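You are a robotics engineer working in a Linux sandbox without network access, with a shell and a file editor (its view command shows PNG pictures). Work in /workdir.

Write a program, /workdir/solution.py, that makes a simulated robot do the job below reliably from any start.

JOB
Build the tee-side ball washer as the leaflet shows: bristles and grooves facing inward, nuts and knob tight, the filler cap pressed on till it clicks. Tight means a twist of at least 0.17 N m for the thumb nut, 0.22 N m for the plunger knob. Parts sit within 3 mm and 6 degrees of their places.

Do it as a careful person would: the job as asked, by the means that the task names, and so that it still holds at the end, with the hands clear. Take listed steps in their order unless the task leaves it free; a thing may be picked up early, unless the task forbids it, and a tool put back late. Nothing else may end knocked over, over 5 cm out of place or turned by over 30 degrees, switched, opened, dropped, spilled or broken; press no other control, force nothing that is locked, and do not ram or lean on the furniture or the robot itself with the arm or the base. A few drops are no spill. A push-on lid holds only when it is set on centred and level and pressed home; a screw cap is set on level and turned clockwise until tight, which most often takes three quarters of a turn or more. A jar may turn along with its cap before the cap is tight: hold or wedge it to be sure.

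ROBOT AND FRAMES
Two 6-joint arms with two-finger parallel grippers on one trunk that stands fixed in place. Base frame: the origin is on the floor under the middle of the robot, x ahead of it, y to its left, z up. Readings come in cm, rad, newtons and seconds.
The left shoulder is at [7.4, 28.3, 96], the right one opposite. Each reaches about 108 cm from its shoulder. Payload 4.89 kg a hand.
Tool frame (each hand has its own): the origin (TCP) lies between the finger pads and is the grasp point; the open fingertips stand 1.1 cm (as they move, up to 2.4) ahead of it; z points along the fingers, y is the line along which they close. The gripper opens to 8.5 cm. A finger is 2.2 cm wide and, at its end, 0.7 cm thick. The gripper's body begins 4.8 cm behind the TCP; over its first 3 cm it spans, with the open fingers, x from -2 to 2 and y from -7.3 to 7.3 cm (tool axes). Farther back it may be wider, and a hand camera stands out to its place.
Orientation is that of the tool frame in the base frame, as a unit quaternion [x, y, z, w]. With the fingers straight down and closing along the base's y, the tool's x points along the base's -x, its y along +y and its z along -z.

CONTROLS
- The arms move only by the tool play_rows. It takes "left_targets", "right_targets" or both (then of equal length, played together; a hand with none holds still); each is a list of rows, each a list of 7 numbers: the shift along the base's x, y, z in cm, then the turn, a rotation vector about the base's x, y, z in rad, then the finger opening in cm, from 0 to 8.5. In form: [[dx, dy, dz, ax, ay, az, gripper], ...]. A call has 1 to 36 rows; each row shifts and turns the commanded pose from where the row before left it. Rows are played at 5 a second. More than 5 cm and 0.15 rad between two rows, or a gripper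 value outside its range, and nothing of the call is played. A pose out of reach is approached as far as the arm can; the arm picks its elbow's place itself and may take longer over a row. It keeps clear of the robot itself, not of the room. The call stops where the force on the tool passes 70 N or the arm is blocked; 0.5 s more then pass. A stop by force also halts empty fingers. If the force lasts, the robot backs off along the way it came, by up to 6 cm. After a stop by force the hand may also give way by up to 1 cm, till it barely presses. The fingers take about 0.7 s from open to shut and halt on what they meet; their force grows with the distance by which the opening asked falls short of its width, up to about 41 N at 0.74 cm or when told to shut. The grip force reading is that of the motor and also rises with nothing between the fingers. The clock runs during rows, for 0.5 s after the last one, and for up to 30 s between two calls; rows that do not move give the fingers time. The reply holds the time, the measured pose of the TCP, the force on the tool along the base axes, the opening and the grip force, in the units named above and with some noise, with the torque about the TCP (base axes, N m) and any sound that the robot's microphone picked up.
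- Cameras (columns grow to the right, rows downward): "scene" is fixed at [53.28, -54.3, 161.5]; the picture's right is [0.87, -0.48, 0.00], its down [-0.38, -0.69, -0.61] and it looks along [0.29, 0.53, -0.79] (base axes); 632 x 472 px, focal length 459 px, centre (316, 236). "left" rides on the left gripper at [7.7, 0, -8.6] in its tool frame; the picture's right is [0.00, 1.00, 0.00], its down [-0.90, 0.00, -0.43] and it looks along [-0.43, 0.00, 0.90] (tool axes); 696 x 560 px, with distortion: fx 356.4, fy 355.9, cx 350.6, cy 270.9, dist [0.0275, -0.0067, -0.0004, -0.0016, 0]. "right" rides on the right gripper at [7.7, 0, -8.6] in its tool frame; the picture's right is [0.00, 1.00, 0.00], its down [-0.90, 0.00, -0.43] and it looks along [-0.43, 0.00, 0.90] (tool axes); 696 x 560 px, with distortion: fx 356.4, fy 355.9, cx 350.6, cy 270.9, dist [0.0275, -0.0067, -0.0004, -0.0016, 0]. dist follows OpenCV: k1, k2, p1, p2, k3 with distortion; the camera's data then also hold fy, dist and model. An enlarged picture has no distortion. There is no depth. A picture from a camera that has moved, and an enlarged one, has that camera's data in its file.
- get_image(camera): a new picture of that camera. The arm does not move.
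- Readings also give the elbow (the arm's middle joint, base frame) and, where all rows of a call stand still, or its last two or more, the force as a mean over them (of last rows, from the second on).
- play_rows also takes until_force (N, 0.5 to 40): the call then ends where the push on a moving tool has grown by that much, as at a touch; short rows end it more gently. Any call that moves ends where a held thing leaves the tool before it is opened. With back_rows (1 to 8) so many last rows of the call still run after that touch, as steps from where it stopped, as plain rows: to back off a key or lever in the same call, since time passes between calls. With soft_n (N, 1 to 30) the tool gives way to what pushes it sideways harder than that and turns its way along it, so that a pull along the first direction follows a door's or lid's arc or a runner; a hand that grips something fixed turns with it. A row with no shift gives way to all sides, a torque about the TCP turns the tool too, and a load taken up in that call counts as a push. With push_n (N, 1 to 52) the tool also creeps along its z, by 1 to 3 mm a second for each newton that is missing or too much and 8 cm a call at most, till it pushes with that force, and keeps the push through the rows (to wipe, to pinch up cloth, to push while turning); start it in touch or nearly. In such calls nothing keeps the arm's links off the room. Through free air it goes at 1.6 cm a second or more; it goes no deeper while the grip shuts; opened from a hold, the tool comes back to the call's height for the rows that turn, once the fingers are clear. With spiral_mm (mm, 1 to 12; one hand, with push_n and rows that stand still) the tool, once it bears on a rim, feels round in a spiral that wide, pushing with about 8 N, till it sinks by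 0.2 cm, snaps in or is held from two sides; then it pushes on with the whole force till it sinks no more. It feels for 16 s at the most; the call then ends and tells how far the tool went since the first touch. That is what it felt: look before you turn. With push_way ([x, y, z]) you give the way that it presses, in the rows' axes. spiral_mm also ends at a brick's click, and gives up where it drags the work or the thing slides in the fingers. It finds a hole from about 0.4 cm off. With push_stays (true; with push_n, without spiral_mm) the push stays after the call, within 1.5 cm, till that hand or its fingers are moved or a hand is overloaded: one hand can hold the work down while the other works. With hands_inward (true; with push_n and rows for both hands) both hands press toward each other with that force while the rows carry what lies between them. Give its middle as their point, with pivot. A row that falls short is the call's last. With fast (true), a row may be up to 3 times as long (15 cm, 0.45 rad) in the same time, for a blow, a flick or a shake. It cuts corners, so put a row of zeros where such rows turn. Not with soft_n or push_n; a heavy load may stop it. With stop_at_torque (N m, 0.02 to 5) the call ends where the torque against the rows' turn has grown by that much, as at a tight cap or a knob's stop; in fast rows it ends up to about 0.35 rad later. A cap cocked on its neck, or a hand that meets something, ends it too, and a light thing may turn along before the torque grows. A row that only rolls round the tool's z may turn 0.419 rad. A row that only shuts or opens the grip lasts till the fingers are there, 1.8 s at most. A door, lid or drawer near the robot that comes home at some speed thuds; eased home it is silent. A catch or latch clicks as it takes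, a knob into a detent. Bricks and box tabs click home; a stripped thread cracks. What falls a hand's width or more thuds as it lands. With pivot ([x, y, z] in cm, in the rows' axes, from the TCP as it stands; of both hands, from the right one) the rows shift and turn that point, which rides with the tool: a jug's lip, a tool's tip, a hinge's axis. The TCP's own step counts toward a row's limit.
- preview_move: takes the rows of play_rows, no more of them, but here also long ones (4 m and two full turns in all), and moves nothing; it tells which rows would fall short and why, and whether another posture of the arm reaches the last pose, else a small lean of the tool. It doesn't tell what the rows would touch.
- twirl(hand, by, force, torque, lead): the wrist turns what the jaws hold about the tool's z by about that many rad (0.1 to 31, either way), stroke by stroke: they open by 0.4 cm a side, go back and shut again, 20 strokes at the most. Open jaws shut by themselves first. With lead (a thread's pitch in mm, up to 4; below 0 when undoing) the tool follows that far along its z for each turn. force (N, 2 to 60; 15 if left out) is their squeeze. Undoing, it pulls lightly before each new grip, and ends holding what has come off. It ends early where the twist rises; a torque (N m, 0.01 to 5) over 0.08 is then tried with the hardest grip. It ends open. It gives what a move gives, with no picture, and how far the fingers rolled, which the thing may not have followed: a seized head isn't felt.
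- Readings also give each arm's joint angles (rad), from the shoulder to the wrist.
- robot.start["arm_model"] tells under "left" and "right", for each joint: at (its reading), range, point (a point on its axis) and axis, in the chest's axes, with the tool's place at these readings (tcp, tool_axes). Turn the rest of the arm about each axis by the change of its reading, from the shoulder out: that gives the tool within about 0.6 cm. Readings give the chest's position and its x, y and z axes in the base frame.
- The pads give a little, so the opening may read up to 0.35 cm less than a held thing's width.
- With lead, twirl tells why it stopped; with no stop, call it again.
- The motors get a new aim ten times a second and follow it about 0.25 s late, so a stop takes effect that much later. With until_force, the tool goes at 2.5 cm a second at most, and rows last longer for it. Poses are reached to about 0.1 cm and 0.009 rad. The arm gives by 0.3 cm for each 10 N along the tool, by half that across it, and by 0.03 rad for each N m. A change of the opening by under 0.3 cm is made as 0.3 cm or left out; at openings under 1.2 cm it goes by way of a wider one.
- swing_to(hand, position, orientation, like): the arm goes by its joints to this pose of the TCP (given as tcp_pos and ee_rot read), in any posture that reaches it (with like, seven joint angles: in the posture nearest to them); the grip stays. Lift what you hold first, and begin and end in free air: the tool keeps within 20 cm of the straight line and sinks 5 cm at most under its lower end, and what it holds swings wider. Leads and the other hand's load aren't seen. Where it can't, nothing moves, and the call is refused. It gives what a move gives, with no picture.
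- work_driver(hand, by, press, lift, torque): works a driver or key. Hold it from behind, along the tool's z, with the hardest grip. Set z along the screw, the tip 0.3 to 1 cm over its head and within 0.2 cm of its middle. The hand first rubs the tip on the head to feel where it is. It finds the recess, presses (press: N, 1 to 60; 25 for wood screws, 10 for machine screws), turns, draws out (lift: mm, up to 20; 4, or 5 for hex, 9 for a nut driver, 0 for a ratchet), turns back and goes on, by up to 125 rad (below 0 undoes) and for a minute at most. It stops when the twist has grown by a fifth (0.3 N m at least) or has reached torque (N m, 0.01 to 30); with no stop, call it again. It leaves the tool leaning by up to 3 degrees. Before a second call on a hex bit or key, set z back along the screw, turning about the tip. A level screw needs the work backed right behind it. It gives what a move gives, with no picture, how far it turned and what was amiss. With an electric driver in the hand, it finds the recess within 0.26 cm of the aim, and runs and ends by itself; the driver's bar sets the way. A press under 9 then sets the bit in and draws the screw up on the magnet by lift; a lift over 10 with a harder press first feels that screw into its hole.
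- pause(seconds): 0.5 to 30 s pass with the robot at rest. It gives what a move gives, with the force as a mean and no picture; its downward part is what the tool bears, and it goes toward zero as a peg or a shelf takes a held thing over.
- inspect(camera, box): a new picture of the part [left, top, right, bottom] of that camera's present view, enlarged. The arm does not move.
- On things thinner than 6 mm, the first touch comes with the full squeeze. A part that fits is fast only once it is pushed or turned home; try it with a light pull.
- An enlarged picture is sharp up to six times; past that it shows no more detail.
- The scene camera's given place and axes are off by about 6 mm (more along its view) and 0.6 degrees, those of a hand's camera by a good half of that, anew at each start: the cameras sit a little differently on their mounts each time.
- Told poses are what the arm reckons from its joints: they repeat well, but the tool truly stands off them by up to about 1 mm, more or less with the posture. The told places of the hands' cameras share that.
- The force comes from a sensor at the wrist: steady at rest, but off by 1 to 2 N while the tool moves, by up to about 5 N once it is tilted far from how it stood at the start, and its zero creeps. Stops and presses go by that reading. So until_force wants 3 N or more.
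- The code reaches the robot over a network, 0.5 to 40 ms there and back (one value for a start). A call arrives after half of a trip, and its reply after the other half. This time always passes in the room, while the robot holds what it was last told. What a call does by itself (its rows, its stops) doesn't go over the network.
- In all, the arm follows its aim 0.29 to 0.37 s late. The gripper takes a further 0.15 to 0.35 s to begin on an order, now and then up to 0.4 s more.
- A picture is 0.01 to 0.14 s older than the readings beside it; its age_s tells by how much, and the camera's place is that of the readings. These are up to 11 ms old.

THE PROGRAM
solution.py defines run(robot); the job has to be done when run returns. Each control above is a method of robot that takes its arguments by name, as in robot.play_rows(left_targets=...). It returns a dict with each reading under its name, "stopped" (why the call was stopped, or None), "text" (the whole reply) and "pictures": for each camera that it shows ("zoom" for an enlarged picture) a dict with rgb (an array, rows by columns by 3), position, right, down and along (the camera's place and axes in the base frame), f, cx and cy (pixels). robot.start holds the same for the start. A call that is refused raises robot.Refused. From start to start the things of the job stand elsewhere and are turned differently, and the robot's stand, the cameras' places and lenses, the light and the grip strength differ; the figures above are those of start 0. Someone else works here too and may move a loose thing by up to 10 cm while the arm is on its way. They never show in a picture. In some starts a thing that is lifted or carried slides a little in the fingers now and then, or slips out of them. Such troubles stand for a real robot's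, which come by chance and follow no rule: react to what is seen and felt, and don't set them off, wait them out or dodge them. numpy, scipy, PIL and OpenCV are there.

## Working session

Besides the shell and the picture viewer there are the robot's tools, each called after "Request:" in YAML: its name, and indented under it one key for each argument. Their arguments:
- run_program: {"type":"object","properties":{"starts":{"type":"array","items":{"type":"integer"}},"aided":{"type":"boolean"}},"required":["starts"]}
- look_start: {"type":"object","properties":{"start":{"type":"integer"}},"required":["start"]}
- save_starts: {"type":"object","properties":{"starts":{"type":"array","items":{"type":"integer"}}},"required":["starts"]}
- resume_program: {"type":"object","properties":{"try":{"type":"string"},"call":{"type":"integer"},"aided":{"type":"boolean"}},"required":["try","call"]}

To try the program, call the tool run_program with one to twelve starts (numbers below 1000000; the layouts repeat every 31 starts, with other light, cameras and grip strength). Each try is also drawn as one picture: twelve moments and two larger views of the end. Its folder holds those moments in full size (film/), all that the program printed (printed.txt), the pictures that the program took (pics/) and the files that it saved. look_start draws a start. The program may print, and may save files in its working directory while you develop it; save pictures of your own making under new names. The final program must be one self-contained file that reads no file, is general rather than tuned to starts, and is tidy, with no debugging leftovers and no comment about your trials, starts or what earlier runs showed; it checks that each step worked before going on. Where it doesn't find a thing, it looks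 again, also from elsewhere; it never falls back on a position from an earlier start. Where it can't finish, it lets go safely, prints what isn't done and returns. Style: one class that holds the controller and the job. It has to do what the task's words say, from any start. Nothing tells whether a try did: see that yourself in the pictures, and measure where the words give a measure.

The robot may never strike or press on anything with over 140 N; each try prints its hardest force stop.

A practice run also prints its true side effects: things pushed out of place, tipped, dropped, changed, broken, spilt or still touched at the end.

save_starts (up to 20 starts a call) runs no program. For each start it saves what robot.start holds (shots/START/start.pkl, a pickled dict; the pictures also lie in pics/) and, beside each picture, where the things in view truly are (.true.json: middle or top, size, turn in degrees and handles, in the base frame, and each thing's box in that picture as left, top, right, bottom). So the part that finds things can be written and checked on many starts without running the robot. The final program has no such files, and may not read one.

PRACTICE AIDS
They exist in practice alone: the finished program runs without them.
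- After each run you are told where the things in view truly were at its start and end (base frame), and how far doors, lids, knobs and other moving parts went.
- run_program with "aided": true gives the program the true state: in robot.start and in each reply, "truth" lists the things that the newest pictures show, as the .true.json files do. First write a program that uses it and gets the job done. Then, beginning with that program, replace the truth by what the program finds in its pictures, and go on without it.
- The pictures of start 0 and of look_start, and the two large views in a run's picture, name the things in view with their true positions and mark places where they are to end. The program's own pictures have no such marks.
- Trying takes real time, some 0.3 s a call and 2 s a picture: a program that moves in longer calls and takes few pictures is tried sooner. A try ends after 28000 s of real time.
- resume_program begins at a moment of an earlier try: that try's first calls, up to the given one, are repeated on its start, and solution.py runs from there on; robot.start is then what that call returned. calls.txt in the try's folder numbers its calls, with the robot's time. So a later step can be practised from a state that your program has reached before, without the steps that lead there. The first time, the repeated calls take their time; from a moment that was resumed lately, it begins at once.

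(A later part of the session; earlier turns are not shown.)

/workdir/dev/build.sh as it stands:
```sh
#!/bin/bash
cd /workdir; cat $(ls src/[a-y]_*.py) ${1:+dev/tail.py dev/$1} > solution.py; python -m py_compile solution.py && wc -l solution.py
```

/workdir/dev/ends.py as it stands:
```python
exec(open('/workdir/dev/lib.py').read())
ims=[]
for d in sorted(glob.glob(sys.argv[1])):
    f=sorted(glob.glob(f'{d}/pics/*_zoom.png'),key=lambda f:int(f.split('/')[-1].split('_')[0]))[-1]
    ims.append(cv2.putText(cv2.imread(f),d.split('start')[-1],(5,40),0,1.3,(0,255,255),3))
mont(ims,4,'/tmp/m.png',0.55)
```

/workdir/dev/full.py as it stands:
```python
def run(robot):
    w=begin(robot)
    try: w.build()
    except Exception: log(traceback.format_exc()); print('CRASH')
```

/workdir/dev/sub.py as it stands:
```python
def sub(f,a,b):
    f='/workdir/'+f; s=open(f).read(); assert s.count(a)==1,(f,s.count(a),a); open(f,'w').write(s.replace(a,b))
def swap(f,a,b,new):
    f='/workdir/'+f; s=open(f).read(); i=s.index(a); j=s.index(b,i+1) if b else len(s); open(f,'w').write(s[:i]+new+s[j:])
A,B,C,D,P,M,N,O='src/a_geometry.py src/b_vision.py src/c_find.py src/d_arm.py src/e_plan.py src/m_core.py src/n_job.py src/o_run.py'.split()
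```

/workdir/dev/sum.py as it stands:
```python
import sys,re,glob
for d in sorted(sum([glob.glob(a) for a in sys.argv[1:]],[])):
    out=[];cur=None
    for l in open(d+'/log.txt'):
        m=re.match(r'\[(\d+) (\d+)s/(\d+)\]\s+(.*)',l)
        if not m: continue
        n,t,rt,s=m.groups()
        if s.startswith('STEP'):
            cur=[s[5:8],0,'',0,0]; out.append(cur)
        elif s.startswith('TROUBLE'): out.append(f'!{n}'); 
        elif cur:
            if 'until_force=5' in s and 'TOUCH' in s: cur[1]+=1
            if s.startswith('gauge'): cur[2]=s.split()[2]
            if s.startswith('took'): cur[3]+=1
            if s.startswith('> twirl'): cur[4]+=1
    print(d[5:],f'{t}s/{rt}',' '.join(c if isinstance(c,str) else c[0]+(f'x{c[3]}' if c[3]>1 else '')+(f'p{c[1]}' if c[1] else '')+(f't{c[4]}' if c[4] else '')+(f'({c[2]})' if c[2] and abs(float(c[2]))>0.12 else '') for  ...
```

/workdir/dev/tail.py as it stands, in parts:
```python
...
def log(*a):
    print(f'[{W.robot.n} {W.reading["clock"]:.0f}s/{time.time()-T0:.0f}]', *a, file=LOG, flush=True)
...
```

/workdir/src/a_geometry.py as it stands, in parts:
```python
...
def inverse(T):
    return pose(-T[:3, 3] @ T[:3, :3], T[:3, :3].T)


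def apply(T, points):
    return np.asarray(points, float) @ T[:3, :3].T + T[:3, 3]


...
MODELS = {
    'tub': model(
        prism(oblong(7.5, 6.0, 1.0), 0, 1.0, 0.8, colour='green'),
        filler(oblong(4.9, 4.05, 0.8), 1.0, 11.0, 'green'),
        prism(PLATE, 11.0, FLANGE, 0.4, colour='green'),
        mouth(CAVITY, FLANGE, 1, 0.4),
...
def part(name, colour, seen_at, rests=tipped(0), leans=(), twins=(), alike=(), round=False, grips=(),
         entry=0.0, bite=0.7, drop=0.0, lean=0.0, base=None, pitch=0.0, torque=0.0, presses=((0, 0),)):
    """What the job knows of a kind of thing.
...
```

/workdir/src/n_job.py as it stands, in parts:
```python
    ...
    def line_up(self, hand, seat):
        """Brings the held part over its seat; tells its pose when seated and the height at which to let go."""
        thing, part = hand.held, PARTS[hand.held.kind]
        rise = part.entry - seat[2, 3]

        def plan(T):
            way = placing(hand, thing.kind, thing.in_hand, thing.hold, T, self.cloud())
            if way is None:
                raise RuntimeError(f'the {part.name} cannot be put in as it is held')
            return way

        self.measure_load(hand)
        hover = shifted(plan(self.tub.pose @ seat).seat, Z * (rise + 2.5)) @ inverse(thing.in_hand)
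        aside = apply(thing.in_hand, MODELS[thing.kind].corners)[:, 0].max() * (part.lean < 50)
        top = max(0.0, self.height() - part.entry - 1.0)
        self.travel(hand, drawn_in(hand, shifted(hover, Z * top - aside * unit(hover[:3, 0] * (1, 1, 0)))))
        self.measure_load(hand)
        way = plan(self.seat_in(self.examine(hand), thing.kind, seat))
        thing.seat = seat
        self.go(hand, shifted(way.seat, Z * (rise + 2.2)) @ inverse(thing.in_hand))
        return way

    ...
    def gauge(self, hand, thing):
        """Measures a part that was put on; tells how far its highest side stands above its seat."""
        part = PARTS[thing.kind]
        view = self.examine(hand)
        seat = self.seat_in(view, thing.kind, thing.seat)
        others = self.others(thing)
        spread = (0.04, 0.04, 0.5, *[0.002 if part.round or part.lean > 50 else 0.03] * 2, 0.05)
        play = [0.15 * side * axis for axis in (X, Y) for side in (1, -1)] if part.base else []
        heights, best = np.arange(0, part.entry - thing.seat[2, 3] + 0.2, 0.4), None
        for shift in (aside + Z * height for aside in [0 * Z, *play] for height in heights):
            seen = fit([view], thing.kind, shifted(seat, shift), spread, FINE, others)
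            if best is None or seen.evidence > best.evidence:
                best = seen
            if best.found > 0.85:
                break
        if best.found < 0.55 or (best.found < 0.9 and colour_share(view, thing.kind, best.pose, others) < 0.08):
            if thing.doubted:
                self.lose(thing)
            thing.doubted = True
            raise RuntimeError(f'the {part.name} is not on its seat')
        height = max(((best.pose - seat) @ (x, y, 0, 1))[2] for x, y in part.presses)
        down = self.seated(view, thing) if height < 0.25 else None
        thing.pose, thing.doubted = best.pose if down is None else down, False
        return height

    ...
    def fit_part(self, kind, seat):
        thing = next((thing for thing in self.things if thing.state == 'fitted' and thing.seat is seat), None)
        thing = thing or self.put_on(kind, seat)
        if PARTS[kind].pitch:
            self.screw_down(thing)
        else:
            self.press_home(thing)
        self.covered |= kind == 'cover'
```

```bash
cd /workdir && cat > dev/v22.py <<'EOF'
import re,glob,numpy as np
np.set_printoptions(precision=2,suppress=True)
def vec(s): return np.array(s.split('[')[1].split(']')[0].replace(',',' ').split(),float)
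A=[];B=[]
for d in sorted(glob.glob('runs/02[68]_*')+glob.glob('runs/032_*')):
    L=[re.sub(r'^\[\d+ \d+s/\d+\]\s+','',l) for l in open(d+'/log.txt')]
    k=[i for i,l in enumerate(L) if l.startswith('gauge cover')]
    if not k: continue
    i=k[-1]; cov=vec(L[i-1]); j=i-1
    while not L[j].startswith('fit tub'): j-=1
    tub=vec(L[j]); rel=(cov-tub)[:2]
    offs=[];cur=None
    for l in L[i:]:
        if l.startswith('STEP'):
            cur=[] if 'nut' in l else None
            if cur is not None: offs.append(cur)
        elif cur is not None:
            if l.startswith('in_hand'): cur.clear()
            if 'until_force=5' in l and 'TOUCH' in l: cur.append(vec(l))
    o=[(c[-1]-c[0])[:2] for c in offs if c]; n=[len(c) for c in offs if c]
    if not o: continue
    print(d[5:],'rel',rel,L[j].split(']')[1][:22],'| mean off',np.mean(o,0),n)
    A.append(rel);B.append(np.mean(o,0))
A=np.array(A);B=np.array(B)
print('slope',(A*B).sum()/(A*A).sum(),'rms rel',np.sqrt((A**2).mean()),'rms off',np.sqrt((B**2).mean()))
EOF
python dev/v22.py
```

```text
026_start10 rel [0.04 0.03]  y-64.4 f0.88 n80 d [  | mean off [0.03 0.01] [1, 1, 1, 5]
026_start11 rel [-0.03 -0.02]  y-93.0 f0.85 n75 d [  | mean off [0.03 0.03] [4, 1, 1, 1]
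026_start12 rel [-0.02  0.1 ]  y-72.7 f0.80 n76 d [  | mean off [0. 0.] [1, 1, 1, 1]
026_start13 rel [ 0.17 -0.08]  y109.6 f0.80 n61 d [- | mean off [0. 0.] [1]
026_start14 rel [0.01 0.09]  y-91.2 f0.85 n72 d [  | mean off [0. 0.] [1, 1, 1, 1]
026_start15 rel [ 0.03 -0.02]  y-77.0 f0.89 n76 d [- | mean off [0. 0.] [1, 1, 1, 1]
026_start16 rel [0.02 0.04]  y98.5 f0.84 n62 d [ 0 | mean off [0.03 0.03] [1, 4, 1, 1]
026_start17 rel [-0.11 -0.01]  y-8.1 f0.85 n53 d [ 0 | mean off [0. 0.] [1, 1, 1, 1]
026_start18 rel [-0.03  0.1 ]  y86.5 f0.89 n74 d [ 0 | mean off [0. 0.] [1, 1, 1, 1]
026_start19 rel [ 0.08 -0.02]  y-51.9 f0.83 n65 d [  | mean off [0. 0.] [1, 1, 1, 1]
026_start20 rel [0.   0.05]  y-110.7 f0.85 n75 d [ | mean off [0.02 0.01] [5, 1, 1, 1]
026_start21 rel [ 0.05 -0.04]  y154.6 f0.84 n73 d [- | mean off [0. 0.] [1, 1, 1, 1]
028_start13 rel [-0.05  0.07]  y117.9 f0.91 n78 d [  | mean off [0.05 0.03] [5, 1, 1, 3]
028_start19 rel [ 0.08 -0.08]  y-50.4 f0.89 n74 d [- | mean off [ 0.07 -0.06] [1, 4, 3, 3]
028_start22 rel [ 0.05 -0.1 ]  y139.7 f0.91 n75 d [- | mean off [0.   0.02] [1, 1, 1, 4, 5]
028_start24 rel [ 0.05 -0.05]  y-85.8 f0.77 n75 d [- | mean off [0. 0.] [1, 1, 1, 1]
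028_start25 rel [-0.03  0.09]  y0.8 f0.79 n73 d [-0. | mean off [0. 0.] [1, 1, 1, 1]
028_start27 rel [ 0.01 -0.04]  y-37.3 f0.82 n60 d [- | mean off [0. 0.] [1, 1, 1, 1]
028_start28 rel [0.03 0.  ]  y-41.9 f0.91 n80 d [- | mean off [ 0.03 -0.01] [5, 1, 1, 1]
028_start29 rel [-0.04  0.02]  y-168.9 f0.82 n79 d [ | mean off [0. 0.] [1, 1, 1, 1]
028_start30 rel [0.13 0.1 ]  y-115.6 f0.71 n56 d [ | mean off [0.09 0.01] [5, 3, 1, 8]
028_start7 rel [ 0.04 -0.01]  y102.1 f0.81 n79 d [- | mean off [0.12 0.08] [5, 5, 5, 5]
032_start1011 rel [ 0.05 -0.02]  y-51.1 f0.85 n66 d [- | mean off [0. 0.] [2, 1, 1, 2]
032_start1020 rel [-0.03 -0.02]  y-42.2 f0.86 n76 d [  | mean off [0. 0.] [1, 1, 1, 1]
032_start1023 rel [-0.05 -0.02]  y175.7 f0.79 n63 d [  | mean off [0. 0.] [2, 2, 1, 2]
032_start1024 rel [0.09 0.08]  y144.8 f0.82 n78 d [- | mean off [0.05 0.02] [2, 1, 2, 4]
032_start1025 rel [0.01 0.01]  y11.6 f0.76 n71 d [-0 | mean off [-0.  0.] [2, 1, 2, 2]
032_start1026 rel [-0.07  0.05]  y123.0 f0.86 n77 d [  | mean off [0.05 0.03] [1, 4, 4, 2]
032_start1027 rel [0.04 0.03]  y107.0 f0.90 n68 d [- | mean off [ 0.02 -0.02] [2, 4, 1, 1]
032_start1028 rel [ 0.1  -0.05]  y-31.7 f0.84 n77 d [- | mean off [0. 0.] [1, 1, 2, 1]
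032_start1029 rel [0. 0.]  y-11.0 f0.89 n54 d [- | mean off [0. 0.] [2, 2, 1, 2]
032_start1030 rel [-0.03  0.07]  y85.5 f0.85 n80 d [ 0 | mean off [ 0.03 -0.02] [2, 4, 3, 2]
032_start1031 rel [-0.03 -0.17]  y84.5 f0.69 n55 d [0. | mean off [ 0.08 -0.17] [6, 8, 4, 14]
032_start1032 rel [0.02 0.06]  y-68.3 f0.85 n74 d [- | mean off [ 0. -0.] [1, 1, 2, 2]
slope 0.2172664624808555 rms rel 0.061977225418602996 rms off 0.037281323190352524
```

```bash
cd /workdir && cat > /tmp/e3.py <<'EOF'
import sys; sys.path.insert(0,'dev')
from sub import *
sub(N, "aside = apply(thing.in_hand, MODELS[thing.kind].corners)[:, 0].max() * (part.lean < 50)",
       "aside = min(4.5, apply(thing.in_hand, MODELS[thing.kind].corners)[:, 0].max()) * (part.lean < 50)")
sub(N, '''        play = [0.15 * side * axis for axis in (X, Y) for side in (1, -1)] if part.base else []
        heights, best = np.arange(0, part.entry - thing.seat[2, 3] + 0.2, 0.4), None
        for shift in (aside + Z * height for aside in [0 * Z, *play] for height in heights):
''', '''        heights, best = np.arange(0, part.entry - thing.seat[2, 3] + 0.2, 0.4), None
        for shift in (0.15 * play + Z * height for play in (0 * Z, X, -X, Y, -Y) for height in heights):
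''')
sub(N, '''        self.covered |= kind == 'cover'
''', '''        if kind == 'cover':                     # it hides the tub, and its holes tell where the studs are
            self.covered, self.tub.pose = True, thing.pose @ inverse(seat)
''')
EOF
python /tmp/e3.py && dev/build.sh full.py && awk 'length>120' src/*.py; python -c "print([(s,s%31) for s in range(1033,1054)])"
```

```text
2197 solution.py
[(1033, 10), (1034, 11), (1035, 12), (1036, 13), (1037, 14), (1038, 15), (1039, 16), (1040, 17), (1041, 18), (1042, 19), (1043, 20), (1044, 21), (1045, 22), (1046, 23), (1047, 24), (1048, 25), (1049, 26), (1050, 27), (1051, 28), (1052, 29), (1053, 30)]
```

Request:
run_program:
  starts: [1033,1034,1035,1036,1037,1038,1039,1040,1041,1043,1055,1062]

```text
start 1033: the program ran to its end; ended at 1764 s after 537 calls; force stops 0; side effects: none; picture: runs/033_start1033/film.png
truly, at the start (base frame, cm): washer tub middle [76.1, 16.5, 81.5], turned -80.0 degrees; brush strip middle [77.6, 48.8, 80.4], turned -92.0 degrees; brush strip middle [77.3, 43.8, 80.4], turned -92.0 degrees; brush strip middle [77.1, 38.8, 80.4], turned -92.0 degrees; brush strip middle [76.9, 33.8, 80.4], turned -92.0 degrees; guide rail middle [69.9, 50.1, 80.4], turned -92.0 degrees; guide rail middle [69.7, 45.6, 80.4], turned -92.0 degrees; ball paddle middle [69.4, 36.6, 82.8], turned -92.0 degrees; lid gasket middle [95.0, -6.4, 74.9], turned 25.0 degrees; washer cover middle [67.8, -5.8, 75.6], turned -98.0 degrees; splash bumper middle [77.1, -28.6, 75.3], turned -42.0 degrees; thumb nut middle [86.1, -18.2, 75.5], turned 8.0 degrees; thumb nut middle [61.9, -26.2, 74.5], turned -179.0 degrees; thumb nut middle [93.1, 12.1, 74.5], turned 174.0 degrees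; thumb nut middle [104.2, -17.8, 74.5], turned 3.0 degrees; plunger knob middle [73.5, -37.0, 76.0], turned -112.0 degrees
truly, at the end (base frame, cm): washer tub middle [68.3, 6.0, 81.5], turned -80.0 degrees; brush strip middle [65.8, 6.9, 81.2], turned 100.0 degrees; brush strip middle [66.2, 4.3, 81.2], turned 100.0 degrees; brush strip middle [70.3, 7.6, 81.2], turned -80.0 degrees; brush strip middle [70.8, 5.1, 81.2], turned -80.0 degrees; guide rail middle [67.7, 9.3, 81.2], turned 100.0 degrees; guide rail middle [68.8, 2.6, 81.2], turned -80.0 degrees; ball paddle middle [68.2, 6.0, 83.6], turned -79.0 degrees; lid gasket middle [68.3, 6.0, 86.0], turned -80.0 degrees; washer cover middle [68.4, 6.0, 87.8], turned -80.0 degrees; splash bumper middle [68.3, 6.0, 89.9], turned 99.0 degrees; thumb nut middle [73.4, 2.4, 88.3], turned 24.0 degrees; thumb nut middle [63.2, 10.8, 88.3], turned -173.0 degrees; thumb nut middle [65.2, -0.4, 88.3], turned -132.0 degrees; thumb nut middle [71.9, 11.1, 88.3], turned -27.0 degrees; plunger knob middle [68.2, 6.0, 92.4], turned -108.0 degrees
The ball washer is built.

start 1034: the program ran to its end; ended at 1922 s after 608 calls; force stops 0; side effects: none; picture: runs/033_start1034/film.png
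truly, at the start (base frame, cm): washer tub middle [83.0, 11.0, 81.5], turned -117.0 degrees; brush strip middle [83.4, 42.2, 80.4], turned -97.0 degrees; brush strip middle [82.8, 37.3, 80.4], turned -97.0 degrees; brush strip middle [82.2, 32.3, 80.4], turned -97.0 degrees; brush strip middle [81.6, 27.3, 80.4], turned -97.0 degrees; guide rail middle [75.9, 44.2, 80.4], turned -97.0 degrees; guide rail middle [75.4, 39.7, 80.4], turned -97.0 degrees; ball paddle middle [74.3, 30.8, 82.8], turned -97.0 degrees; lid gasket middle [66.9, -26.5, 75.2], turned -178.0 degrees; washer cover middle [74.1, -9.5, 75.6], turned -102.0 degrees; splash bumper middle [101.0, -40.0, 74.4], turned -139.0 degrees; thumb nut middle [100.7, -32.7, 74.5], turned -169.0 degrees; thumb nut middle [76.0, -41.3, 74.5], turned -137.0 degrees; thumb nut middle [78.7, -35.9, 74.5], turned -61.0 degrees; thumb nut middle [89.5, -28.9, 75.5], turned -83.0 degrees; plunger knob middle [89.9, -21.2, 77.0], turned 96.0 degrees
truly, at the end (base frame, cm): washer tub middle [72.4, 4.5, 81.5], turned -113.0 degrees; brush strip middle [70.7, 6.7, 81.2], turned 67.0 degrees; brush strip middle [69.7, 4.2, 81.2], turned 67.0 degrees; brush strip middle [75.0, 5.0, 81.2], turned -113.0 degrees; brush strip middle [74.0, 2.4, 81.2], turned -113.0 degrees; guide rail middle [73.7, 7.7, 81.2], turned 68.0 degrees; guide rail middle [71.1, 1.4, 81.2], turned -113.0 degrees; ball paddle middle [72.3, 4.5, 83.6], turned 69.0 degrees; lid gasket middle [72.3, 4.5, 86.0], turned -112.0 degrees; washer cover middle [72.3, 4.5, 87.8], turned -112.0 degrees; splash bumper middle [72.2, 4.4, 89.9], turned -114.0 degrees; thumb nut middle [66.3, 0.9, 88.3], turned -152.0 degrees; thumb nut middle [70.7, 11.4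, 88.3], turned -119.0 degrees; thumb nut middle [78.1, 6.9, 88.3], turned 19.0 degrees; thumb nut middle [74.7, -1.2, 88.3], turned -88.0 degrees; plunger knob middle [72.3, 4.5, 92.4], turned 69.0 degrees
Trouble: the filler cap is not where it was
Trouble: the knob is not where it was
The ball washer is built.

start 1035: the program ran to its end; ended at 1747 s after 559 calls; force stops 0; side effects: none; picture: runs/033_start1035/film.png
truly, at the start (base frame, cm): washer tub middle [74.4, 4.7, 81.5], turned -71.0 degrees; brush strip middle [78.1, 41.7, 80.4], turned -91.0 degrees; brush strip middle [78.0, 36.7, 80.4], turned -91.0 degrees; brush strip middle [77.9, 31.7, 80.4], turned -91.0 degrees; brush strip middle [77.8, 26.7, 80.4], turned -91.0 degrees; guide rail middle [70.5, 42.8, 80.4], turned -91.0 degrees; guide rail middle [70.4, 38.3, 80.4], turned -91.0 degrees; ball paddle middle [70.2, 29.3, 82.8], turned -91.0 degrees; lid gasket middle [93.7, -12.8, 75.2], turned -124.0 degrees; washer cover middle [66.6, -13.7, 75.6], turned -86.0 degrees; splash bumper middle [82.4, -44.4, 74.4], turned 14.0 degrees; thumb nut middle [89.3, -29.8, 75.5], turned -123.0 degrees; thumb nut middle [92.7, -24.7, 74.8], turned 129.0 degrees; thumb nut middle [72.4, -37.2, 75.5], turned 175.0 degrees; thumb nut middle [62.4, -30.8, 74.5], turned 110.0 degrees; plunger knob middle [94.2, -42.5, 76.0], turned -31.0 degrees
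truly, at the end (base frame, cm): washer tub middle [68.5, 6.0, 81.5], turned -71.0 degrees; brush strip middle [66.8, 4.0, 81.2], turned 109.0 degrees; brush strip middle [70.3, 7.9, 81.2], turned -71.0 degrees; brush strip middle [71.1, 5.5, 81.2], turned -71.0 degrees; guide rail middle [67.4, 9.2, 81.2], turned 108.0 degrees; guide rail middle [69.6, 2.7, 81.2], turned -71.0 degrees; ball paddle middle [68.5, 6.0, 83.6], turned -69.0 degrees; lid gasket middle [68.6, 5.9, 86.0], turned -71.0 degrees; washer cover middle [68.5, 6.0, 87.8], turned -71.0 degrees; splash bumper middle [68.5, 5.9, 89.9], turned -70.0 degrees; thumb nut middle [62.7, 10.0, 88.3], turned -92.0 degrees; thumb nut middle [66.4, -0.8, 88.3], turned 104.0 degrees; thumb nut middle [74.1, 3.3, 88.3], turned 177.0 degrees; thumb nut middle [71.2, 11.6, 88.3], turned 104.0 degrees; plunger knob middle [68.5, 6.0, 92.4], turned 142.0 degrees; filler cap middle [65.1, 4.9, 88.5], turned -16.0 degrees
Trouble: stopped in row 5 (right hand): the held thing left the tool; the commanded pose is now the measured one
The ball washer is built.

start 1036: the program ran to its end; ended at 1824 s after 563 calls; force stops 0; side effects: none; picture: runs/033_start1036/film.png
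truly, at the start (base frame, cm): washer tub middle [90.6, 5.6, 81.5], turned 142.0 degrees; brush strip middle [86.6, 40.8, 80.4], turned -105.0 degrees; brush strip middle [85.4, 35.9, 80.4], turned -105.0 degrees; brush strip middle [84.1, 31.1, 80.4], turned -105.0 degrees; brush strip middle [82.9, 26.3, 80.4], turned -105.0 degrees; guide rail middle [79.5, 43.7, 80.4], turned -105.0 degrees; guide rail middle [78.3, 39.3, 80.4], turned -105.0 degrees; ball paddle middle [76.1, 30.6, 82.8], turned -105.0 degrees; lid gasket middle [88.4, -14.0, 75.4], turned -79.0 degrees; washer cover middle [71.9, -3.0, 75.6], turned 69.0 degrees; splash bumper middle [85.6, -43.8, 74.4], turned 64.0 degrees; thumb nut middle [91.4, -27.7, 75.5], turned 38.0 degrees; thumb nut middle [61.0, -35.1, 74.5], turned -101.0 degrees; thumb nut middle [63.2, -40.4, 74.5], turned 110.0 degrees; thumb nut middle [100.7, -35.0, 74.5], turned -41.0 degrees; plunger knob middle [63.4, -17.5, 76.0], turned 38.0 degrees
truly, at the end (base frame, cm): washer tub middle [73.0, 1.9, 81.5], turned 125.0 degrees; brush strip middle [75.7, 2.1, 81.2], turned -55.0 degrees; brush strip middle [74.1, 4.4, 81.2], turned -55.0 degrees; brush strip middle [71.9, -0.5, 81.2], turned 125.0 degrees; brush strip middle [70.4, 1.8, 81.2], turned 125.0 degrees; guide rail middle [75.0, -0.8, 81.2], turned -56.0 degrees; guide rail middle [71.0, 4.7, 81.2], turned 125.0 degrees; ball paddle middle [73.0, 1.9, 83.6], turned -53.0 degrees; lid gasket middle [73.1, 1.9, 86.0], turned 125.0 degrees; washer cover middle [73.0, 1.9, 87.8], turned 125.0 degrees; splash bumper middle [73.0, 1.9, 89.9], turned -53.0 degrees; thumb nut middle [79.7, -0.4, 88.3], turned 50.0 degrees; thumb nut middle [73.3, 9.0, 88.3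], turned -84.0 degrees; thumb nut middle [66.9, 3.1, 88.3], turned 118.0 degrees; thumb nut middle [71.9, -4.2, 88.3], turned -79.0 degrees; plunger knob middle [73.0, 1.9, 92.4], turned -4.0 degrees
The ball washer is built.

start 1037: the program ran to its end; ended at 1786 s after 576 calls; force stops 0; side effects: none; picture: runs/033_start1037/film.png
truly, at the start (base frame, cm): washer tub middle [81.3, -1.5, 81.5], turned -92.0 degrees; brush strip middle [76.7, 28.7, 80.4], turned -74.0 degrees; brush strip middle [78.1, 23.9, 80.4], turned -74.0 degrees; brush strip middle [79.5, 19.0, 80.4], turned -74.0 degrees; brush strip middle [80.8, 14.2, 80.4], turned -74.0 degrees; guide rail middle [69.1, 27.5, 80.4], turned -74.0 degrees; guide rail middle [70.3, 23.2, 80.4], turned -74.0 degrees; ball paddle middle [72.8, 14.5, 82.8], turned -74.0 degrees; lid gasket middle [96.3, 2.2, 74.2], turned 98.0 degrees; washer cover middle [65.7, -11.8, 75.6], turned 6.0 degrees; splash bumper middle [83.9, -50.0, 74.9], turned 165.0 degrees; thumb nut middle [77.6, -28.4, 74.5], turned 41.0 degrees; thumb nut middle [83.7, -36.0, 75.5], turned -54.0 degrees; thumb nut middle [105.0, -28.2, 74.5], turned 115.0 degrees; thumb nut middle [66.6, -23.6, 74.5], turned 118.0 degrees; plunger knob middle [63.2, -45.7, 76.0], turned -105.0 degrees
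truly, at the end (base frame, cm): washer tub middle [70.8, -4.3, 81.5], turned -92.0 degrees; brush strip middle [68.5, -5.6, 81.2], turned 88.0 degrees; brush strip middle [73.2, -3.0, 81.2], turned -92.0 degrees; brush strip middle [73.1, -5.8, 81.2], turned -92.0 degrees; guide rail middle [70.9, -0.9, 81.2], turned 88.0 degrees; guide rail middle [70.7, -7.7, 81.2], turned -91.0 degrees; ball paddle middle [70.8, -4.3, 83.6], turned 90.0 degrees; lid gasket middle [70.9, -4.3, 86.0], turned -91.0 degrees; washer cover middle [70.9, -4.4, 87.8], turned -92.0 degrees; splash bumper middle [70.7, -4.3, 89.9], turned -93.0 degrees; thumb nut middle [75.3, 0.0, 88.3], turned 56.0 degrees; thumb nut middle [75.1, -8.8, 88.3], turned -58.0 degrees; thumb nut middle [66.5, -9.9, 88.3], turned 108.0 degrees; thumb nut middle [66.8, 1.5, 88.3], turned 127.0 degrees; plunger knob middle [70.8, -4.3, 92.4], turned -118.0 degrees; filler cap middle [67.3, -4.3, 88.5], turned -159.0 degrees
The ball washer is built.

start 1038: the program ran to its end; ended at 1865 s after 598 calls; force stops 0; side effects: none; picture: runs/033_start1038/film.png
truly, at the start (base frame, cm): washer tub middle [79.3, 18.4, 81.5], turned -100.0 degrees; brush strip middle [83.8, 53.6, 80.4], turned -69.0 degrees; brush strip middle [85.6, 48.9, 80.4], turned -69.0 degrees; brush strip middle [87.4, 44.2, 80.4], turned -69.0 degrees; brush strip middle [89.1, 39.6, 80.4], turned -69.0 degrees; guide rail middle [76.3, 51.8, 80.4], turned -69.0 degrees; guide rail middle [77.9, 47.6, 80.4], turned -69.0 degrees; ball paddle middle [81.1, 39.2, 82.8], turned -69.0 degrees; lid gasket middle [95.7, 17.2, 74.2], turned -98.0 degrees; washer cover middle [68.4, 0.3, 75.6], turned 152.0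 degrees; splash bumper middle [97.8, -31.6, 74.4], turned -171.0 degrees; thumb nut middle [101.8, -12.2, 74.5], turned 147.0 degrees; thumb nut middle [72.4, -29.3, 74.8], turned 150.0 degrees; thumb nut middle [62.9, -12.6, 74.5], turned 125.0 degrees; thumb nut middle [80.6, -33.4, 74.5], turned -5.0 degrees; plunger knob middle [87.8, 5.4, 76.0], turned 96.0 degrees
truly, at the end (base frame, cm): washer tub middle [68.9, 7.3, 81.5], turned -94.0 degrees; brush strip middle [66.7, 8.8, 81.2], turned 86.0 degrees; brush strip middle [66.5, 6.1, 81.2], turned 86.0 degrees; brush strip middle [71.3, 8.5, 81.2], turned -94.0 degrees; brush strip middle [71.1, 5.8, 81.2], turned -94.0 degrees; guide rail middle [69.1, 10.7, 81.2], turned 85.0 degrees; guide rail middle [68.6, 3.9, 81.2], turned -94.0 degrees; ball paddle middle [68.9, 7.3, 83.6], turned -93.0 degrees; lid gasket middle [68.9, 7.2, 86.0], turned -94.0 degrees; washer cover middle [69.0, 7.3, 87.8], turned -94.0 degrees; splash bumper middle [68.9, 7.2, 89.9], turned -95.0 degrees; thumb nut middle [64.3, 1.9, 88.3], turned 156.0 degrees; thumb nut middle [65.1, 13.3, 88.3], turned -11.0 degrees; thumb nut middle [73.6, 11.3, 88.3], turned 135.0 degrees; thumb nut middle [73.0, 2.6, 88.3], turned 18.0 degrees; plunger knob middle [68.9, 7.3, 92.4], turned 59.0 degrees
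The ball washer is built.

start 1039: the program ran to its end; ended at 1826 s after 559 calls; force stops 0; side effects: none; picture: runs/033_start1039/film.png
truly, at the start (base frame, cm): washer tub middle [79.0, 5.3, 81.5], turned 80.0 degrees; brush strip middle [84.2, 37.2, 80.4], turned -112.0 degrees; brush strip middle [82.3, 32.6, 80.4], turned -112.0 degrees; brush strip middle [80.4, 27.9, 80.4], turned -112.0 degrees; brush strip middle [78.6, 23.3, 80.4], turned -112.0 degrees; guide rail middle [77.4, 41.0, 80.4], turned -112.0 degrees; guide rail middle [75.8, 36.8, 80.4], turned -112.0 degrees; ball paddle middle [72.4, 28.5, 82.8], turned -112.0 degrees; lid gasket middle [96.3, -12.8, 74.9], turned -62.0 degrees; washer cover middle [73.7, -13.1, 75.6], turned 76.0 degrees; splash bumper middle [101.9, -41.5, 74.4], turned -71.0 degrees; thumb nut middle [75.0, -43.3, 74.5], turned 50.0 degrees; thumb nut middle [82.2, -27.0, 75.5], turned -127.0 degrees; thumb nut middle [84.9, -44.5, 74.5], turned 118.0 degrees; thumb nut middle [62.1, 4.2, 74.5], turned 135.0 degrees; plunger knob middle [103.8, -26.6, 76.0], turned -180.0 degrees
truly, at the end (base frame, cm): washer tub middle [73.6, 0.9, 81.5], turned 82.0 degrees; brush strip middle [75.7, -0.8, 81.2], turned -98.0 degrees; guide rail middle [73.2, -2.4, 81.2], turned -99.0 degrees; ball paddle middle [73.6, 1.0, 83.6], turned 84.0 degrees; lid gasket middle [73.6, 1.0, 86.0], turned 82.0 degrees; washer cover middle [73.6, 0.9, 87.8], turned 82.0 degrees; splash bumper middle [73.5, 1.1, 89.9], turned 82.0 degrees; thumb nut middle [68.7, -2.8, 88.3], turned 54.0 degrees; thumb nut middle [77.0, -5.3, 88.3], turned -119.0 degrees; thumb nut middle [78.6, 6.0, 88.3], turned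 143.0 degrees; thumb nut middle [69.9, 5.9, 88.3], turned 100.0 degrees; plunger knob middle [73.6, 1.0, 92.4], turned -174.0 degrees; filler cap middle [77.1, 0.4, 88.5], turned -130.0 degrees
Trouble: the bumper cannot be put in as it is held
Trouble: the bumper cannot be put in as it is held
The ball washer is built.

start 1040: the program ran to its end; ended at 1679 s after 499 calls; force stops 0; side effects: none; picture: runs/033_start1040/film.png
truly, at the start (base frame, cm): washer tub middle [72.3, 9.7, 81.5], turned -9.0 degrees; brush strip middle [82.2, 40.8, 80.4], turned -129.0 degrees; brush strip middle [79.1, 36.9, 80.4], turned -129.0 degrees; brush strip middle [76.0, 33.0, 80.4], turned -129.0 degrees; brush strip middle [72.9, 29.1, 80.4], turned -129.0 degrees; guide rail middle [76.9, 46.3, 80.4], turned -129.0 degrees; guide rail middle [74.1, 42.8, 80.4], turned -129.0 degrees; ball paddle middle [68.4, 35.8, 82.8], turned -129.0 degrees; lid gasket middle [85.2, -14.9, 75.2], turned 71.0 degrees; washer cover middle [68.5, -6.6, 75.6], turned -14.0 degrees; splash bumper middle [76.2, -44.0, 74.4], turned -39.0 degrees; thumb nut middle [72.1, -17.6, 74.5], turned -146.0 degrees; thumb nut middle [70.9, -25.6, 75.5], turned 20.0 degrees; thumb nut middle [62.3, -19.7, 74.5], turned -9.0 degrees; thumb nut middle [87.2, -41.0, 74.5], turned 18.0 degrees; plunger knob middle [87.1, -29.3, 77.0], turned 1.0 degrees
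truly, at the end (base frame, cm): washer tub middle [70.4, 4.4, 81.5], turned -9.0 degrees; brush strip middle [68.6, 2.4, 81.2], turned 171.0 degrees; brush strip middle [71.3, 1.9, 81.2], turned 171.0 degrees; brush strip middle [69.5, 6.9, 81.2], turned -9.0 degrees; brush strip middle [72.1, 6.5, 81.2], turned -9.0 degrees; guide rail middle [67.1, 5.0, 81.2], turned 170.0 degrees; guide rail middle [73.8, 3.9, 81.2], turned -9.0 degrees; ball paddle middle [70.5, 4.4, 83.6], turned 172.0 degrees; lid gasket middle [70.4, 4.5, 86.0], turned -9.0 degrees; washer cover middle [70.5, 4.5, 87.8], turned -10.0 degrees; splash bumper middle [70.5, 4.4, 89.9], turned -8.0 degrees; thumb nut middle [75.5, 8.0, 88.3], turned -67.0 degrees; thumb nut middle [75.3, -0.7, 88.3], turned 26.0 degrees; thumb nut middle [64.1, 1.2, 88.3], turned -3.0 degrees; thumb nut middle [66.8, 9.5, 88.3], turned 42.0 degrees; plunger knob middle [70.5, 4.4, 92.4], turned 12.0 degrees
The ball washer is built.

start 1041: the program ran to its end; ended at 1665 s after 513 calls; force stops 0; side effects: none; picture: runs/033_start1041/film.png
truly, at the start (base frame, cm): washer tub middle [81.1, 4.7, 81.5], turned 86.0 degrees; brush strip middle [84.9, 42.2, 80.4], turned -92.0 degrees; brush strip middle [84.7, 37.2, 80.4], turned -91.0 degrees; brush strip middle [84.6, 32.2, 80.4], turned -91.0 degrees; brush strip middle [84.5, 27.2, 80.4], turned -91.0 degrees; guide rail middle [77.2, 43.4, 80.4], turned -91.0 degrees; guide rail middle [77.1, 38.9, 80.4], turned -91.0 degrees; ball paddle middle [76.9, 29.9, 82.8], turned -91.0 degrees; lid gasket middle [95.6, -11.9, 75.0], turned 175.0 degrees; washer cover middle [69.5, -12.0, 75.6], turned 168.0 degrees; splash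 bumper middle [79.3, -46.0, 74.4], turned 156.0 degrees; thumb nut middle [80.4, -8.0, 74.5], turned -43.0 degrees; thumb nut middle [70.8, -22.7, 74.5], turned 26.0 degrees; thumb nut middle [86.4, -24.2, 74.8], turned 150.0 degrees; thumb nut middle [63.3, -38.7, 74.5], turned -143.0 degrees; plunger knob middle [98.8, -35.7, 76.0], turned -60.0 degrees
truly, at the end (base frame, cm): washer tub middle [69.3, 5.9, 81.5], turned 85.0 degrees; brush strip middle [71.7, 7.0, 81.2], turned -95.0 degrees; brush strip middle [66.9, 4.7, 81.2], turned 85.0 degrees; brush strip middle [67.2, 7.4, 81.2], turned 85.0 degrees; guide rail middle [69.0, 2.5, 81.2], turned -95.0 degrees; guide rail middle [69.6, 9.2, 81.2], turned 85.0 degrees; ball paddle middle [69.3, 5.9, 83.6], turned -94.0 degrees; lid gasket middle [69.3, 6.0, 86.0], turned 85.0 degrees; washer cover middle [69.3, 5.9, 87.8], turned 84.0 degrees; splash bumper middle [69.3, 5.8, 89.9], turned -95.0 degrees; thumb nut middle [64.5, 1.9, 88.3], turned -34.0 degrees; thumb nut middle [73.0, -0.2, 88.3], turned -55.0 degrees; thumb nut middle [74.0, 11.2, 88.3], turned 70.0 degrees; thumb nut middle [65.3, 10.7, 88.3], turned -130.0 degrees; plunger knob middle [69.3, 5.9, 92.4], turned -78.0 degrees; filler cap middle [72.8, 5.6, 88.5], turned -123.0 degrees
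Trouble: the filler cap is not where it was
The ball washer is built.

start 1043: the program ran to its end; ended at 1743 s after 542 calls; force stops 0; side effects: none; picture: runs/033_start1043/film.png
truly, at the start (base frame, cm): washer tub middle [67.9, 5.4, 81.5], turned -111.0 degrees; brush strip middle [81.1, 37.1, 80.4], turned -120.0 degrees; brush strip middle [78.6, 32.7, 80.4], turned -120.0 degrees; brush strip middle [76.2, 28.4, 80.4], turned -120.0 degrees; brush strip middle [73.7, 24.1, 80.4], turned -120.0 degrees; guide rail middle [74.9, 41.7, 80.4], turned -120.0 degrees; guide rail middle [72.7, 37.8, 80.4], turned -120.0 degrees; ball paddle middle [68.3, 30.0, 82.8], turned -120.0 degrees; lid gasket middle [90.8, 5.1, 74.2], turned 123.0 degrees; washer cover middle [70.0, -14.4, 75.6], turned -72.0 degrees; splash bumper middle [83.7, -28.0, 75.4], turned 137.0 degrees; thumb nut middle [79.3, -42.8, 74.5], turned -41.0 degrees; thumb nut middle [65.5, -35.9, 75.1], turned -85.0 degrees; thumb nut middle [70.6, -45.1, 74.5], turned -40.0 degrees; thumb nut middle [85.6, -42.2, 74.5], turned -160.0 degrees; plunger knob middle [100.5, -25.7, 76.0], turned -20.0 degrees
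truly, at the end (base frame, cm): washer tub middle [67.9, 5.4, 81.5], turned -111.0 degrees; brush strip middle [66.2, 7.5, 81.2], turned 69.0 degrees; brush strip middle [65.3, 5.0, 81.2], turned 69.0 degrees; brush strip middle [70.5, 5.8, 81.2], turned -111.0 degrees; brush strip middle [69.6, 3.3, 81.2], turned -111.0 degrees; guide rail middle [69.1, 8.6, 81.2], turned 69.0 degrees; guide rail middle [66.7, 2.3, 81.2], turned -111.0 degrees; ball paddle middle [67.9, 5.5, 83.6], turned -110.0 degrees; lid gasket middle [67.9, 5.4, 86.0], turned -111.0 degrees; washer cover middle [68.0, 5.4, 87.8], turned -111.0 degrees; splash bumper middle [67.9, 5.5, 89.9], turned -111.0 degrees; thumb nut middle [66.0, 12.2, 88.3], turned -14.0 degrees; thumb nut middle [61.9, 1.5, 88.3], turned 4.0 degrees; thumb nut middle [70.4, -0.3, 88.3], turned -29.0 degrees; thumb nut middle [73.6, 7.9, 88.3], turned -151.0 degrees; plunger knob middle [67.9, 5.5, 92.4], turned -76.0 degrees
Trouble: the gasket is not where it was
The ball washer is built.

start 1055: the program ran to its end; ended at 2091 s after 689 calls; force stops 0; side effects: none; picture: runs/033_start1055/film.png
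truly, at the start (base frame, cm): washer tub middle [71.4, 12.2, 81.5], turned 133.0 degrees; brush strip middle [78.9, 47.8, 80.4], turned -56.0 degrees; brush strip middle [81.6, 43.7, 80.4], turned -56.0 degrees; brush strip middle [84.4, 39.5, 80.4], turned -56.0 degrees; brush strip middle [87.2, 35.4, 80.4], turned -56.0 degrees; guide rail middle [71.9, 44.4, 80.4], turned -56.0 degrees; guide rail middle [74.4, 40.7, 80.4], turned -56.0 degrees; ball paddle middle [79.4, 33.2, 82.8], turned -56.0 degrees; lid gasket middle [84.1, -16.2, 75.3], turned -96.0 degrees; washer cover middle [66.2, -9.3, 75.6], turned -94.0 degrees; splash bumper middle [100.4, -30.9, 74.4], turned 101.0 degrees; thumb nut middle [70.0, -36.4, 74.5], turned 9.0 degrees; thumb nut middle [63.7, -19.2, 74.5], turned 0.0 degrees; thumb nut middle [76.2, -37.8, 74.5], turned 58.0 degrees; thumb nut middle [87.9, -26.3, 75.5], turned 177.0 degrees; plunger knob middle [88.6, -31.0, 77.0], turned 87.0 degrees
truly, at the end (base frame, cm): washer tub middle [70.3, 4.6, 81.5], turned 135.0 degrees; brush strip middle [72.9, 5.3, 81.2], turned -45.0 degrees; brush strip middle [71.0, 7.2, 81.2], turned -45.0 degrees; brush strip middle [69.7, 2.0, 81.2], turned 135.0 degrees; brush strip middle [67.8, 3.9, 81.2], turned 135.0 degrees; guide rail middle [72.8, 2.2, 81.2], turned -45.0 degrees; guide rail middle [67.9, 7.0, 81.2], turned 134.0 degrees; ball paddle middle [70.4, 4.6, 83.6], turned -42.0 degrees; lid gasket middle [70.3, 4.5, 86.0], turned 135.0 degrees; washer cover middle [70.3, 4.6, 87.8], turned 136.0 degrees; splash bumper middle [70.3, 4.6, 89.9], turned 138.0 degrees; thumb nut middle [69.2, 11.6, 88.3], turned 79.0 degrees; thumb nut middle [64.1, 4.6, 88.3], turned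 18.0 degrees; thumb nut middle [77.3, 3.6, 88.3], turned 70.0 degrees; thumb nut middle [70.4, -1.6, 88.3], turned 112.0 degrees; plunger knob middle [70.4, 4.6, 92.4], turned -140.0 degrees
Trouble: the bumper cannot be put in as it is held
Trouble: the bumper does not sit well in the hand
Trouble: stopped in row 11 (right hand): the held thing left the tool; the commanded pose is now the measured one
Trouble: stopped in row 14 (right hand): the held thing left the tool; the commanded pose is now the measured one
The ball washer is built.

start 1062: the program ran to its end; ended at 1973 s after 610 calls; force stops 0; side effects: none; picture: runs/033_start1062/film.png
truly, at the start (base frame, cm): washer tub middle [84.6, -8.2, 81.5], turned 89.0 degrees; brush strip middle [91.0, 24.8, 80.4], turned -83.0 degrees; brush strip middle [91.6, 19.9, 80.4], turned -83.0 degrees; brush strip middle [92.2, 14.9, 80.4], turned -83.0 degrees; brush strip middle [92.7, 9.9, 80.4], turned -83.0 degrees; guide rail middle [83.3, 24.9, 80.4], turned -83.0 degrees; guide rail middle [83.8, 20.5, 80.4], turned -83.0 degrees; ball paddle middle [84.8, 11.5, 82.8], turned -83.0 degrees; lid gasket middle [80.7, -25.3, 74.9], turned -11.0 degrees; washer cover middle [67.1, 0.2, 75.6], turned 2.0 degrees; splash bumper middle [91.2, -47.8, 75.4], turned 113.0 degrees; thumb nut middle [68.4, -11.7, 74.5], turned 111.0 degrees; thumb nut middle [63.4, -9.5, 74.5], turned 127.0 degrees; thumb nut middle [64.5, -54.6, 74.5], turned -52.0 degrees; thumb nut middle [97.4, -39.5, 74.5], turned 156.0 degrees; plunger knob middle [83.1, -41.8, 77.0], turned 64.0 degrees
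truly, at the end (base frame, cm): washer tub middle [70.3, -4.5, 81.5], turned 89.0 degrees; brush strip middle [72.5, -5.9, 81.2], turned -91.0 degrees; guide rail middle [70.2, -7.8, 81.2], turned -91.0 degrees; lid gasket middle [70.2, -4.4, 86.0], turned 89.0 degrees; washer cover middle [70.2, -4.5, 87.8], turned 89.0 degrees; splash bumper middle [70.3, -4.5, 89.9], turned -92.0 degrees; thumb nut middle [65.8, -8.8, 88.3], turned 106.0 degrees; thumb nut middle [74.5, 1.1, 88.3], turned 98.0 degrees; thumb nut middle [65.9, 0.0, 88.3], turned -11.0 degrees; thumb nut middle [74.4, -10.3, 88.3], turned -162.0 degrees; plunger knob middle [70.3, -4.5, 92.4], turned 61.0 degrees; filler cap middle [73.8, -4.6, 88.5], turned 16.0 degrees
Trouble: stopped in row 1 (right hand): the held thing left the tool; the commanded pose is now the measured one
Trouble: the cover does not sit well in the hand
The ball washer is built.
```

```bash
cd /workdir; python dev/sum.py 'runs/033*'; for d in runs/033_*; do echo -n "${d:14} snap $(grep -c -i 'snap\|click' $d/log.txt) tq $(grep -c 'torque asked' $d/log.txt) thud $(grep -c -i 'thud' $d/log.txt) crack $(grep -c -i 'crack' $d/log.txt); "; done; echo; grep TROUBLE runs/033_*/log.txt | sed 's/runs.033_start//; s/.log.txt//; s/the commanded pose is now the measured one//' | cut -c1-190; python dev/ends.py 'runs/033*'
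```

```text
033_start1033 1757s/2985 str str str str rai rai pad gas cov nutp2t3 nutp1t3 nutx2p1t3 nutp1t3 cap bum knop1t3
033_start1034 1915s/3247 str str str str rai rai pad gas cov(0.13) nutp2t3(0.15) nutp1t3 nutp6t3 nutx2p2t3 cap !482 cap(0.18) bum(-0.13) kno !556 knop1t3
033_start1035 1740s/2969 str str str str rai rai pad gas covp2 nutp2t3 nutp2t3 nutp2t3 nutx2p2t3 capp2 bum kno !474 knox2p1t3
033_start1036 1817s/3068 str str str str rai(0.18) rai pad gas covp3 nutp3t3 nutp1t3 nutx2p2t3 nutp1t3 cap bum knop1t3(0.14)
033_start1037 1780s/2994 str str str str rai rai pad(-0.19) gasx2 cov(0.13) nutp1t3 nutp1t3 nutp2t3 nutx2p3t3 capp6(0.17) bum knop1t3
033_start1038 1858s/3140 str str str str rai rai pad gas cov nutp1t3 nutp4t3 nutp2t3 nutx2p2t3 capp13(0.18) bum knop1t3(-0.24)
033_start1039 1819s/3055 str str(0.18) str str(0.13) rai(0.20) rai(0.15) pad(0.21) gas cov nutp4t3 nutp1t3 nutp2t3 nutp1t3 cap bum !444 bum !459 bum knox2p1t3(0.14)
033_start1040 1672s/2937 str str str str rai rai pad gas cov nutp1t3(-0.14) nutp2t3 nutp1t3 nutp2t3 cap(0.16) bum(-0.13) knop1t3
033_start1041 1659s/2792 str str str str rai rai pad gas cov nutp2t3 nutp1t3 nutp1t3 nutp2t3 cap !404 cap bum knop1t3
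033_start1043 1736s/2921 str str str str rai rai pad gas !180 gas cov nutp1t3 nutp1t3 nutp1t3 nutx2p1t3 capx2(0.15) bum(-0.18) knox2p1t3
033_start1055 2084s/3419 str str str str rai rai pad gas(0.19) cov nutp2t3 nutp1t3 nutp2t3 nutp2t3 capp1 bum !453 bum !468 bumx2 !517 bum kno !586 knox3p1t3
033_start1062 1966s/3249 str str str str rai rai pad(-0.13) gas cov !272 cov !309 cov nutp2t3 nutp1t3 nutp2t3 nutp2t3 capp1 bum knop1t3
1033 snap 1 tq 5 thud 0 crack 0; 1034 snap 1 tq 5 thud 0 crack 0; 1035 snap 1 tq 5 thud 0 crack 0; 1036 snap 1 tq 5 thud 0 crack 0; 1037 snap 1 tq 5 thud 0 crack 0; 1038 snap 1 tq 5 thud 0 crack 0; 1039 snap 1 tq 5 thud 0 crack 0; 1040 snap 1 tq 5 thud 0 crack 0; 1041 snap 1 tq 5 thud 0 crack 0; 1043 snap 1 tq 5 thud 0 crack 0; 1055 snap 1 tq 5 thud 2 crack 0; 1062 snap 1 tq 5 thud 0 crack 0; 
1034:[482 1535s/2545] TROUBLE RuntimeError('the filler cap is not where it was') @ take < fetch < put_on < fit_part
1034:[556 1676s/2755] TROUBLE RuntimeError('the knob is not where it was') @ take < fetch < put_on < fit_part
1035:[474 1438s/2375] TROUBLE RuntimeError('stopped in row 5 (right hand): the held thing left the tool; ') @ move < go < travel < line_up < put_on < fit_part
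1039:[444 1455s/2373] TROUBLE RuntimeError('the bumper cannot be put in as it is held') @ plan < line_up < put_on < fit_part
1039:[459 1477s/2407] TROUBLE RuntimeError('the bumper cannot be put in as it is held') @ plan < line_up < put_on < fit_part
1041:[404 1326s/2163] TROUBLE RuntimeError('the filler cap is not where it was') @ take < fetch < put_on < fit_part
1043:[180 355s/476] TROUBLE RuntimeError('the gasket is not where it was') @ take < fetch < put_on < fit_part
1055:[453 1444s/2440] TROUBLE RuntimeError('the bumper cannot be put in as it is held') @ plan < line_up < put_on < fit_part
1055:[468 1465s/2468] TROUBLE RuntimeError('the bumper does not sit well in the hand') @ measure_load < line_up < put_on < fit_part
1055:[517 1559s/2572] TROUBLE RuntimeError('stopped in row 11 (right hand): the held thing left the tool; ') @ move < go < travel < line_up < put_on < fit_part
1055:[586 1702s/2770] TROUBLE RuntimeError('stopped in row 14 (right hand): the held thing left the tool; ') @ move < go < travel < line_up < put_on < fit_part
1062:[272 569s/753] TROUBLE RuntimeError('stopped in row 1 (right hand): the held thing left the tool; ') @ move < go < travel < line_up < put_on < fit_part
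1062:[309 659s/869] TROUBLE RuntimeError('the cover does not sit well in the hand') @ measure_load < line_up < put_on < fit_part
```

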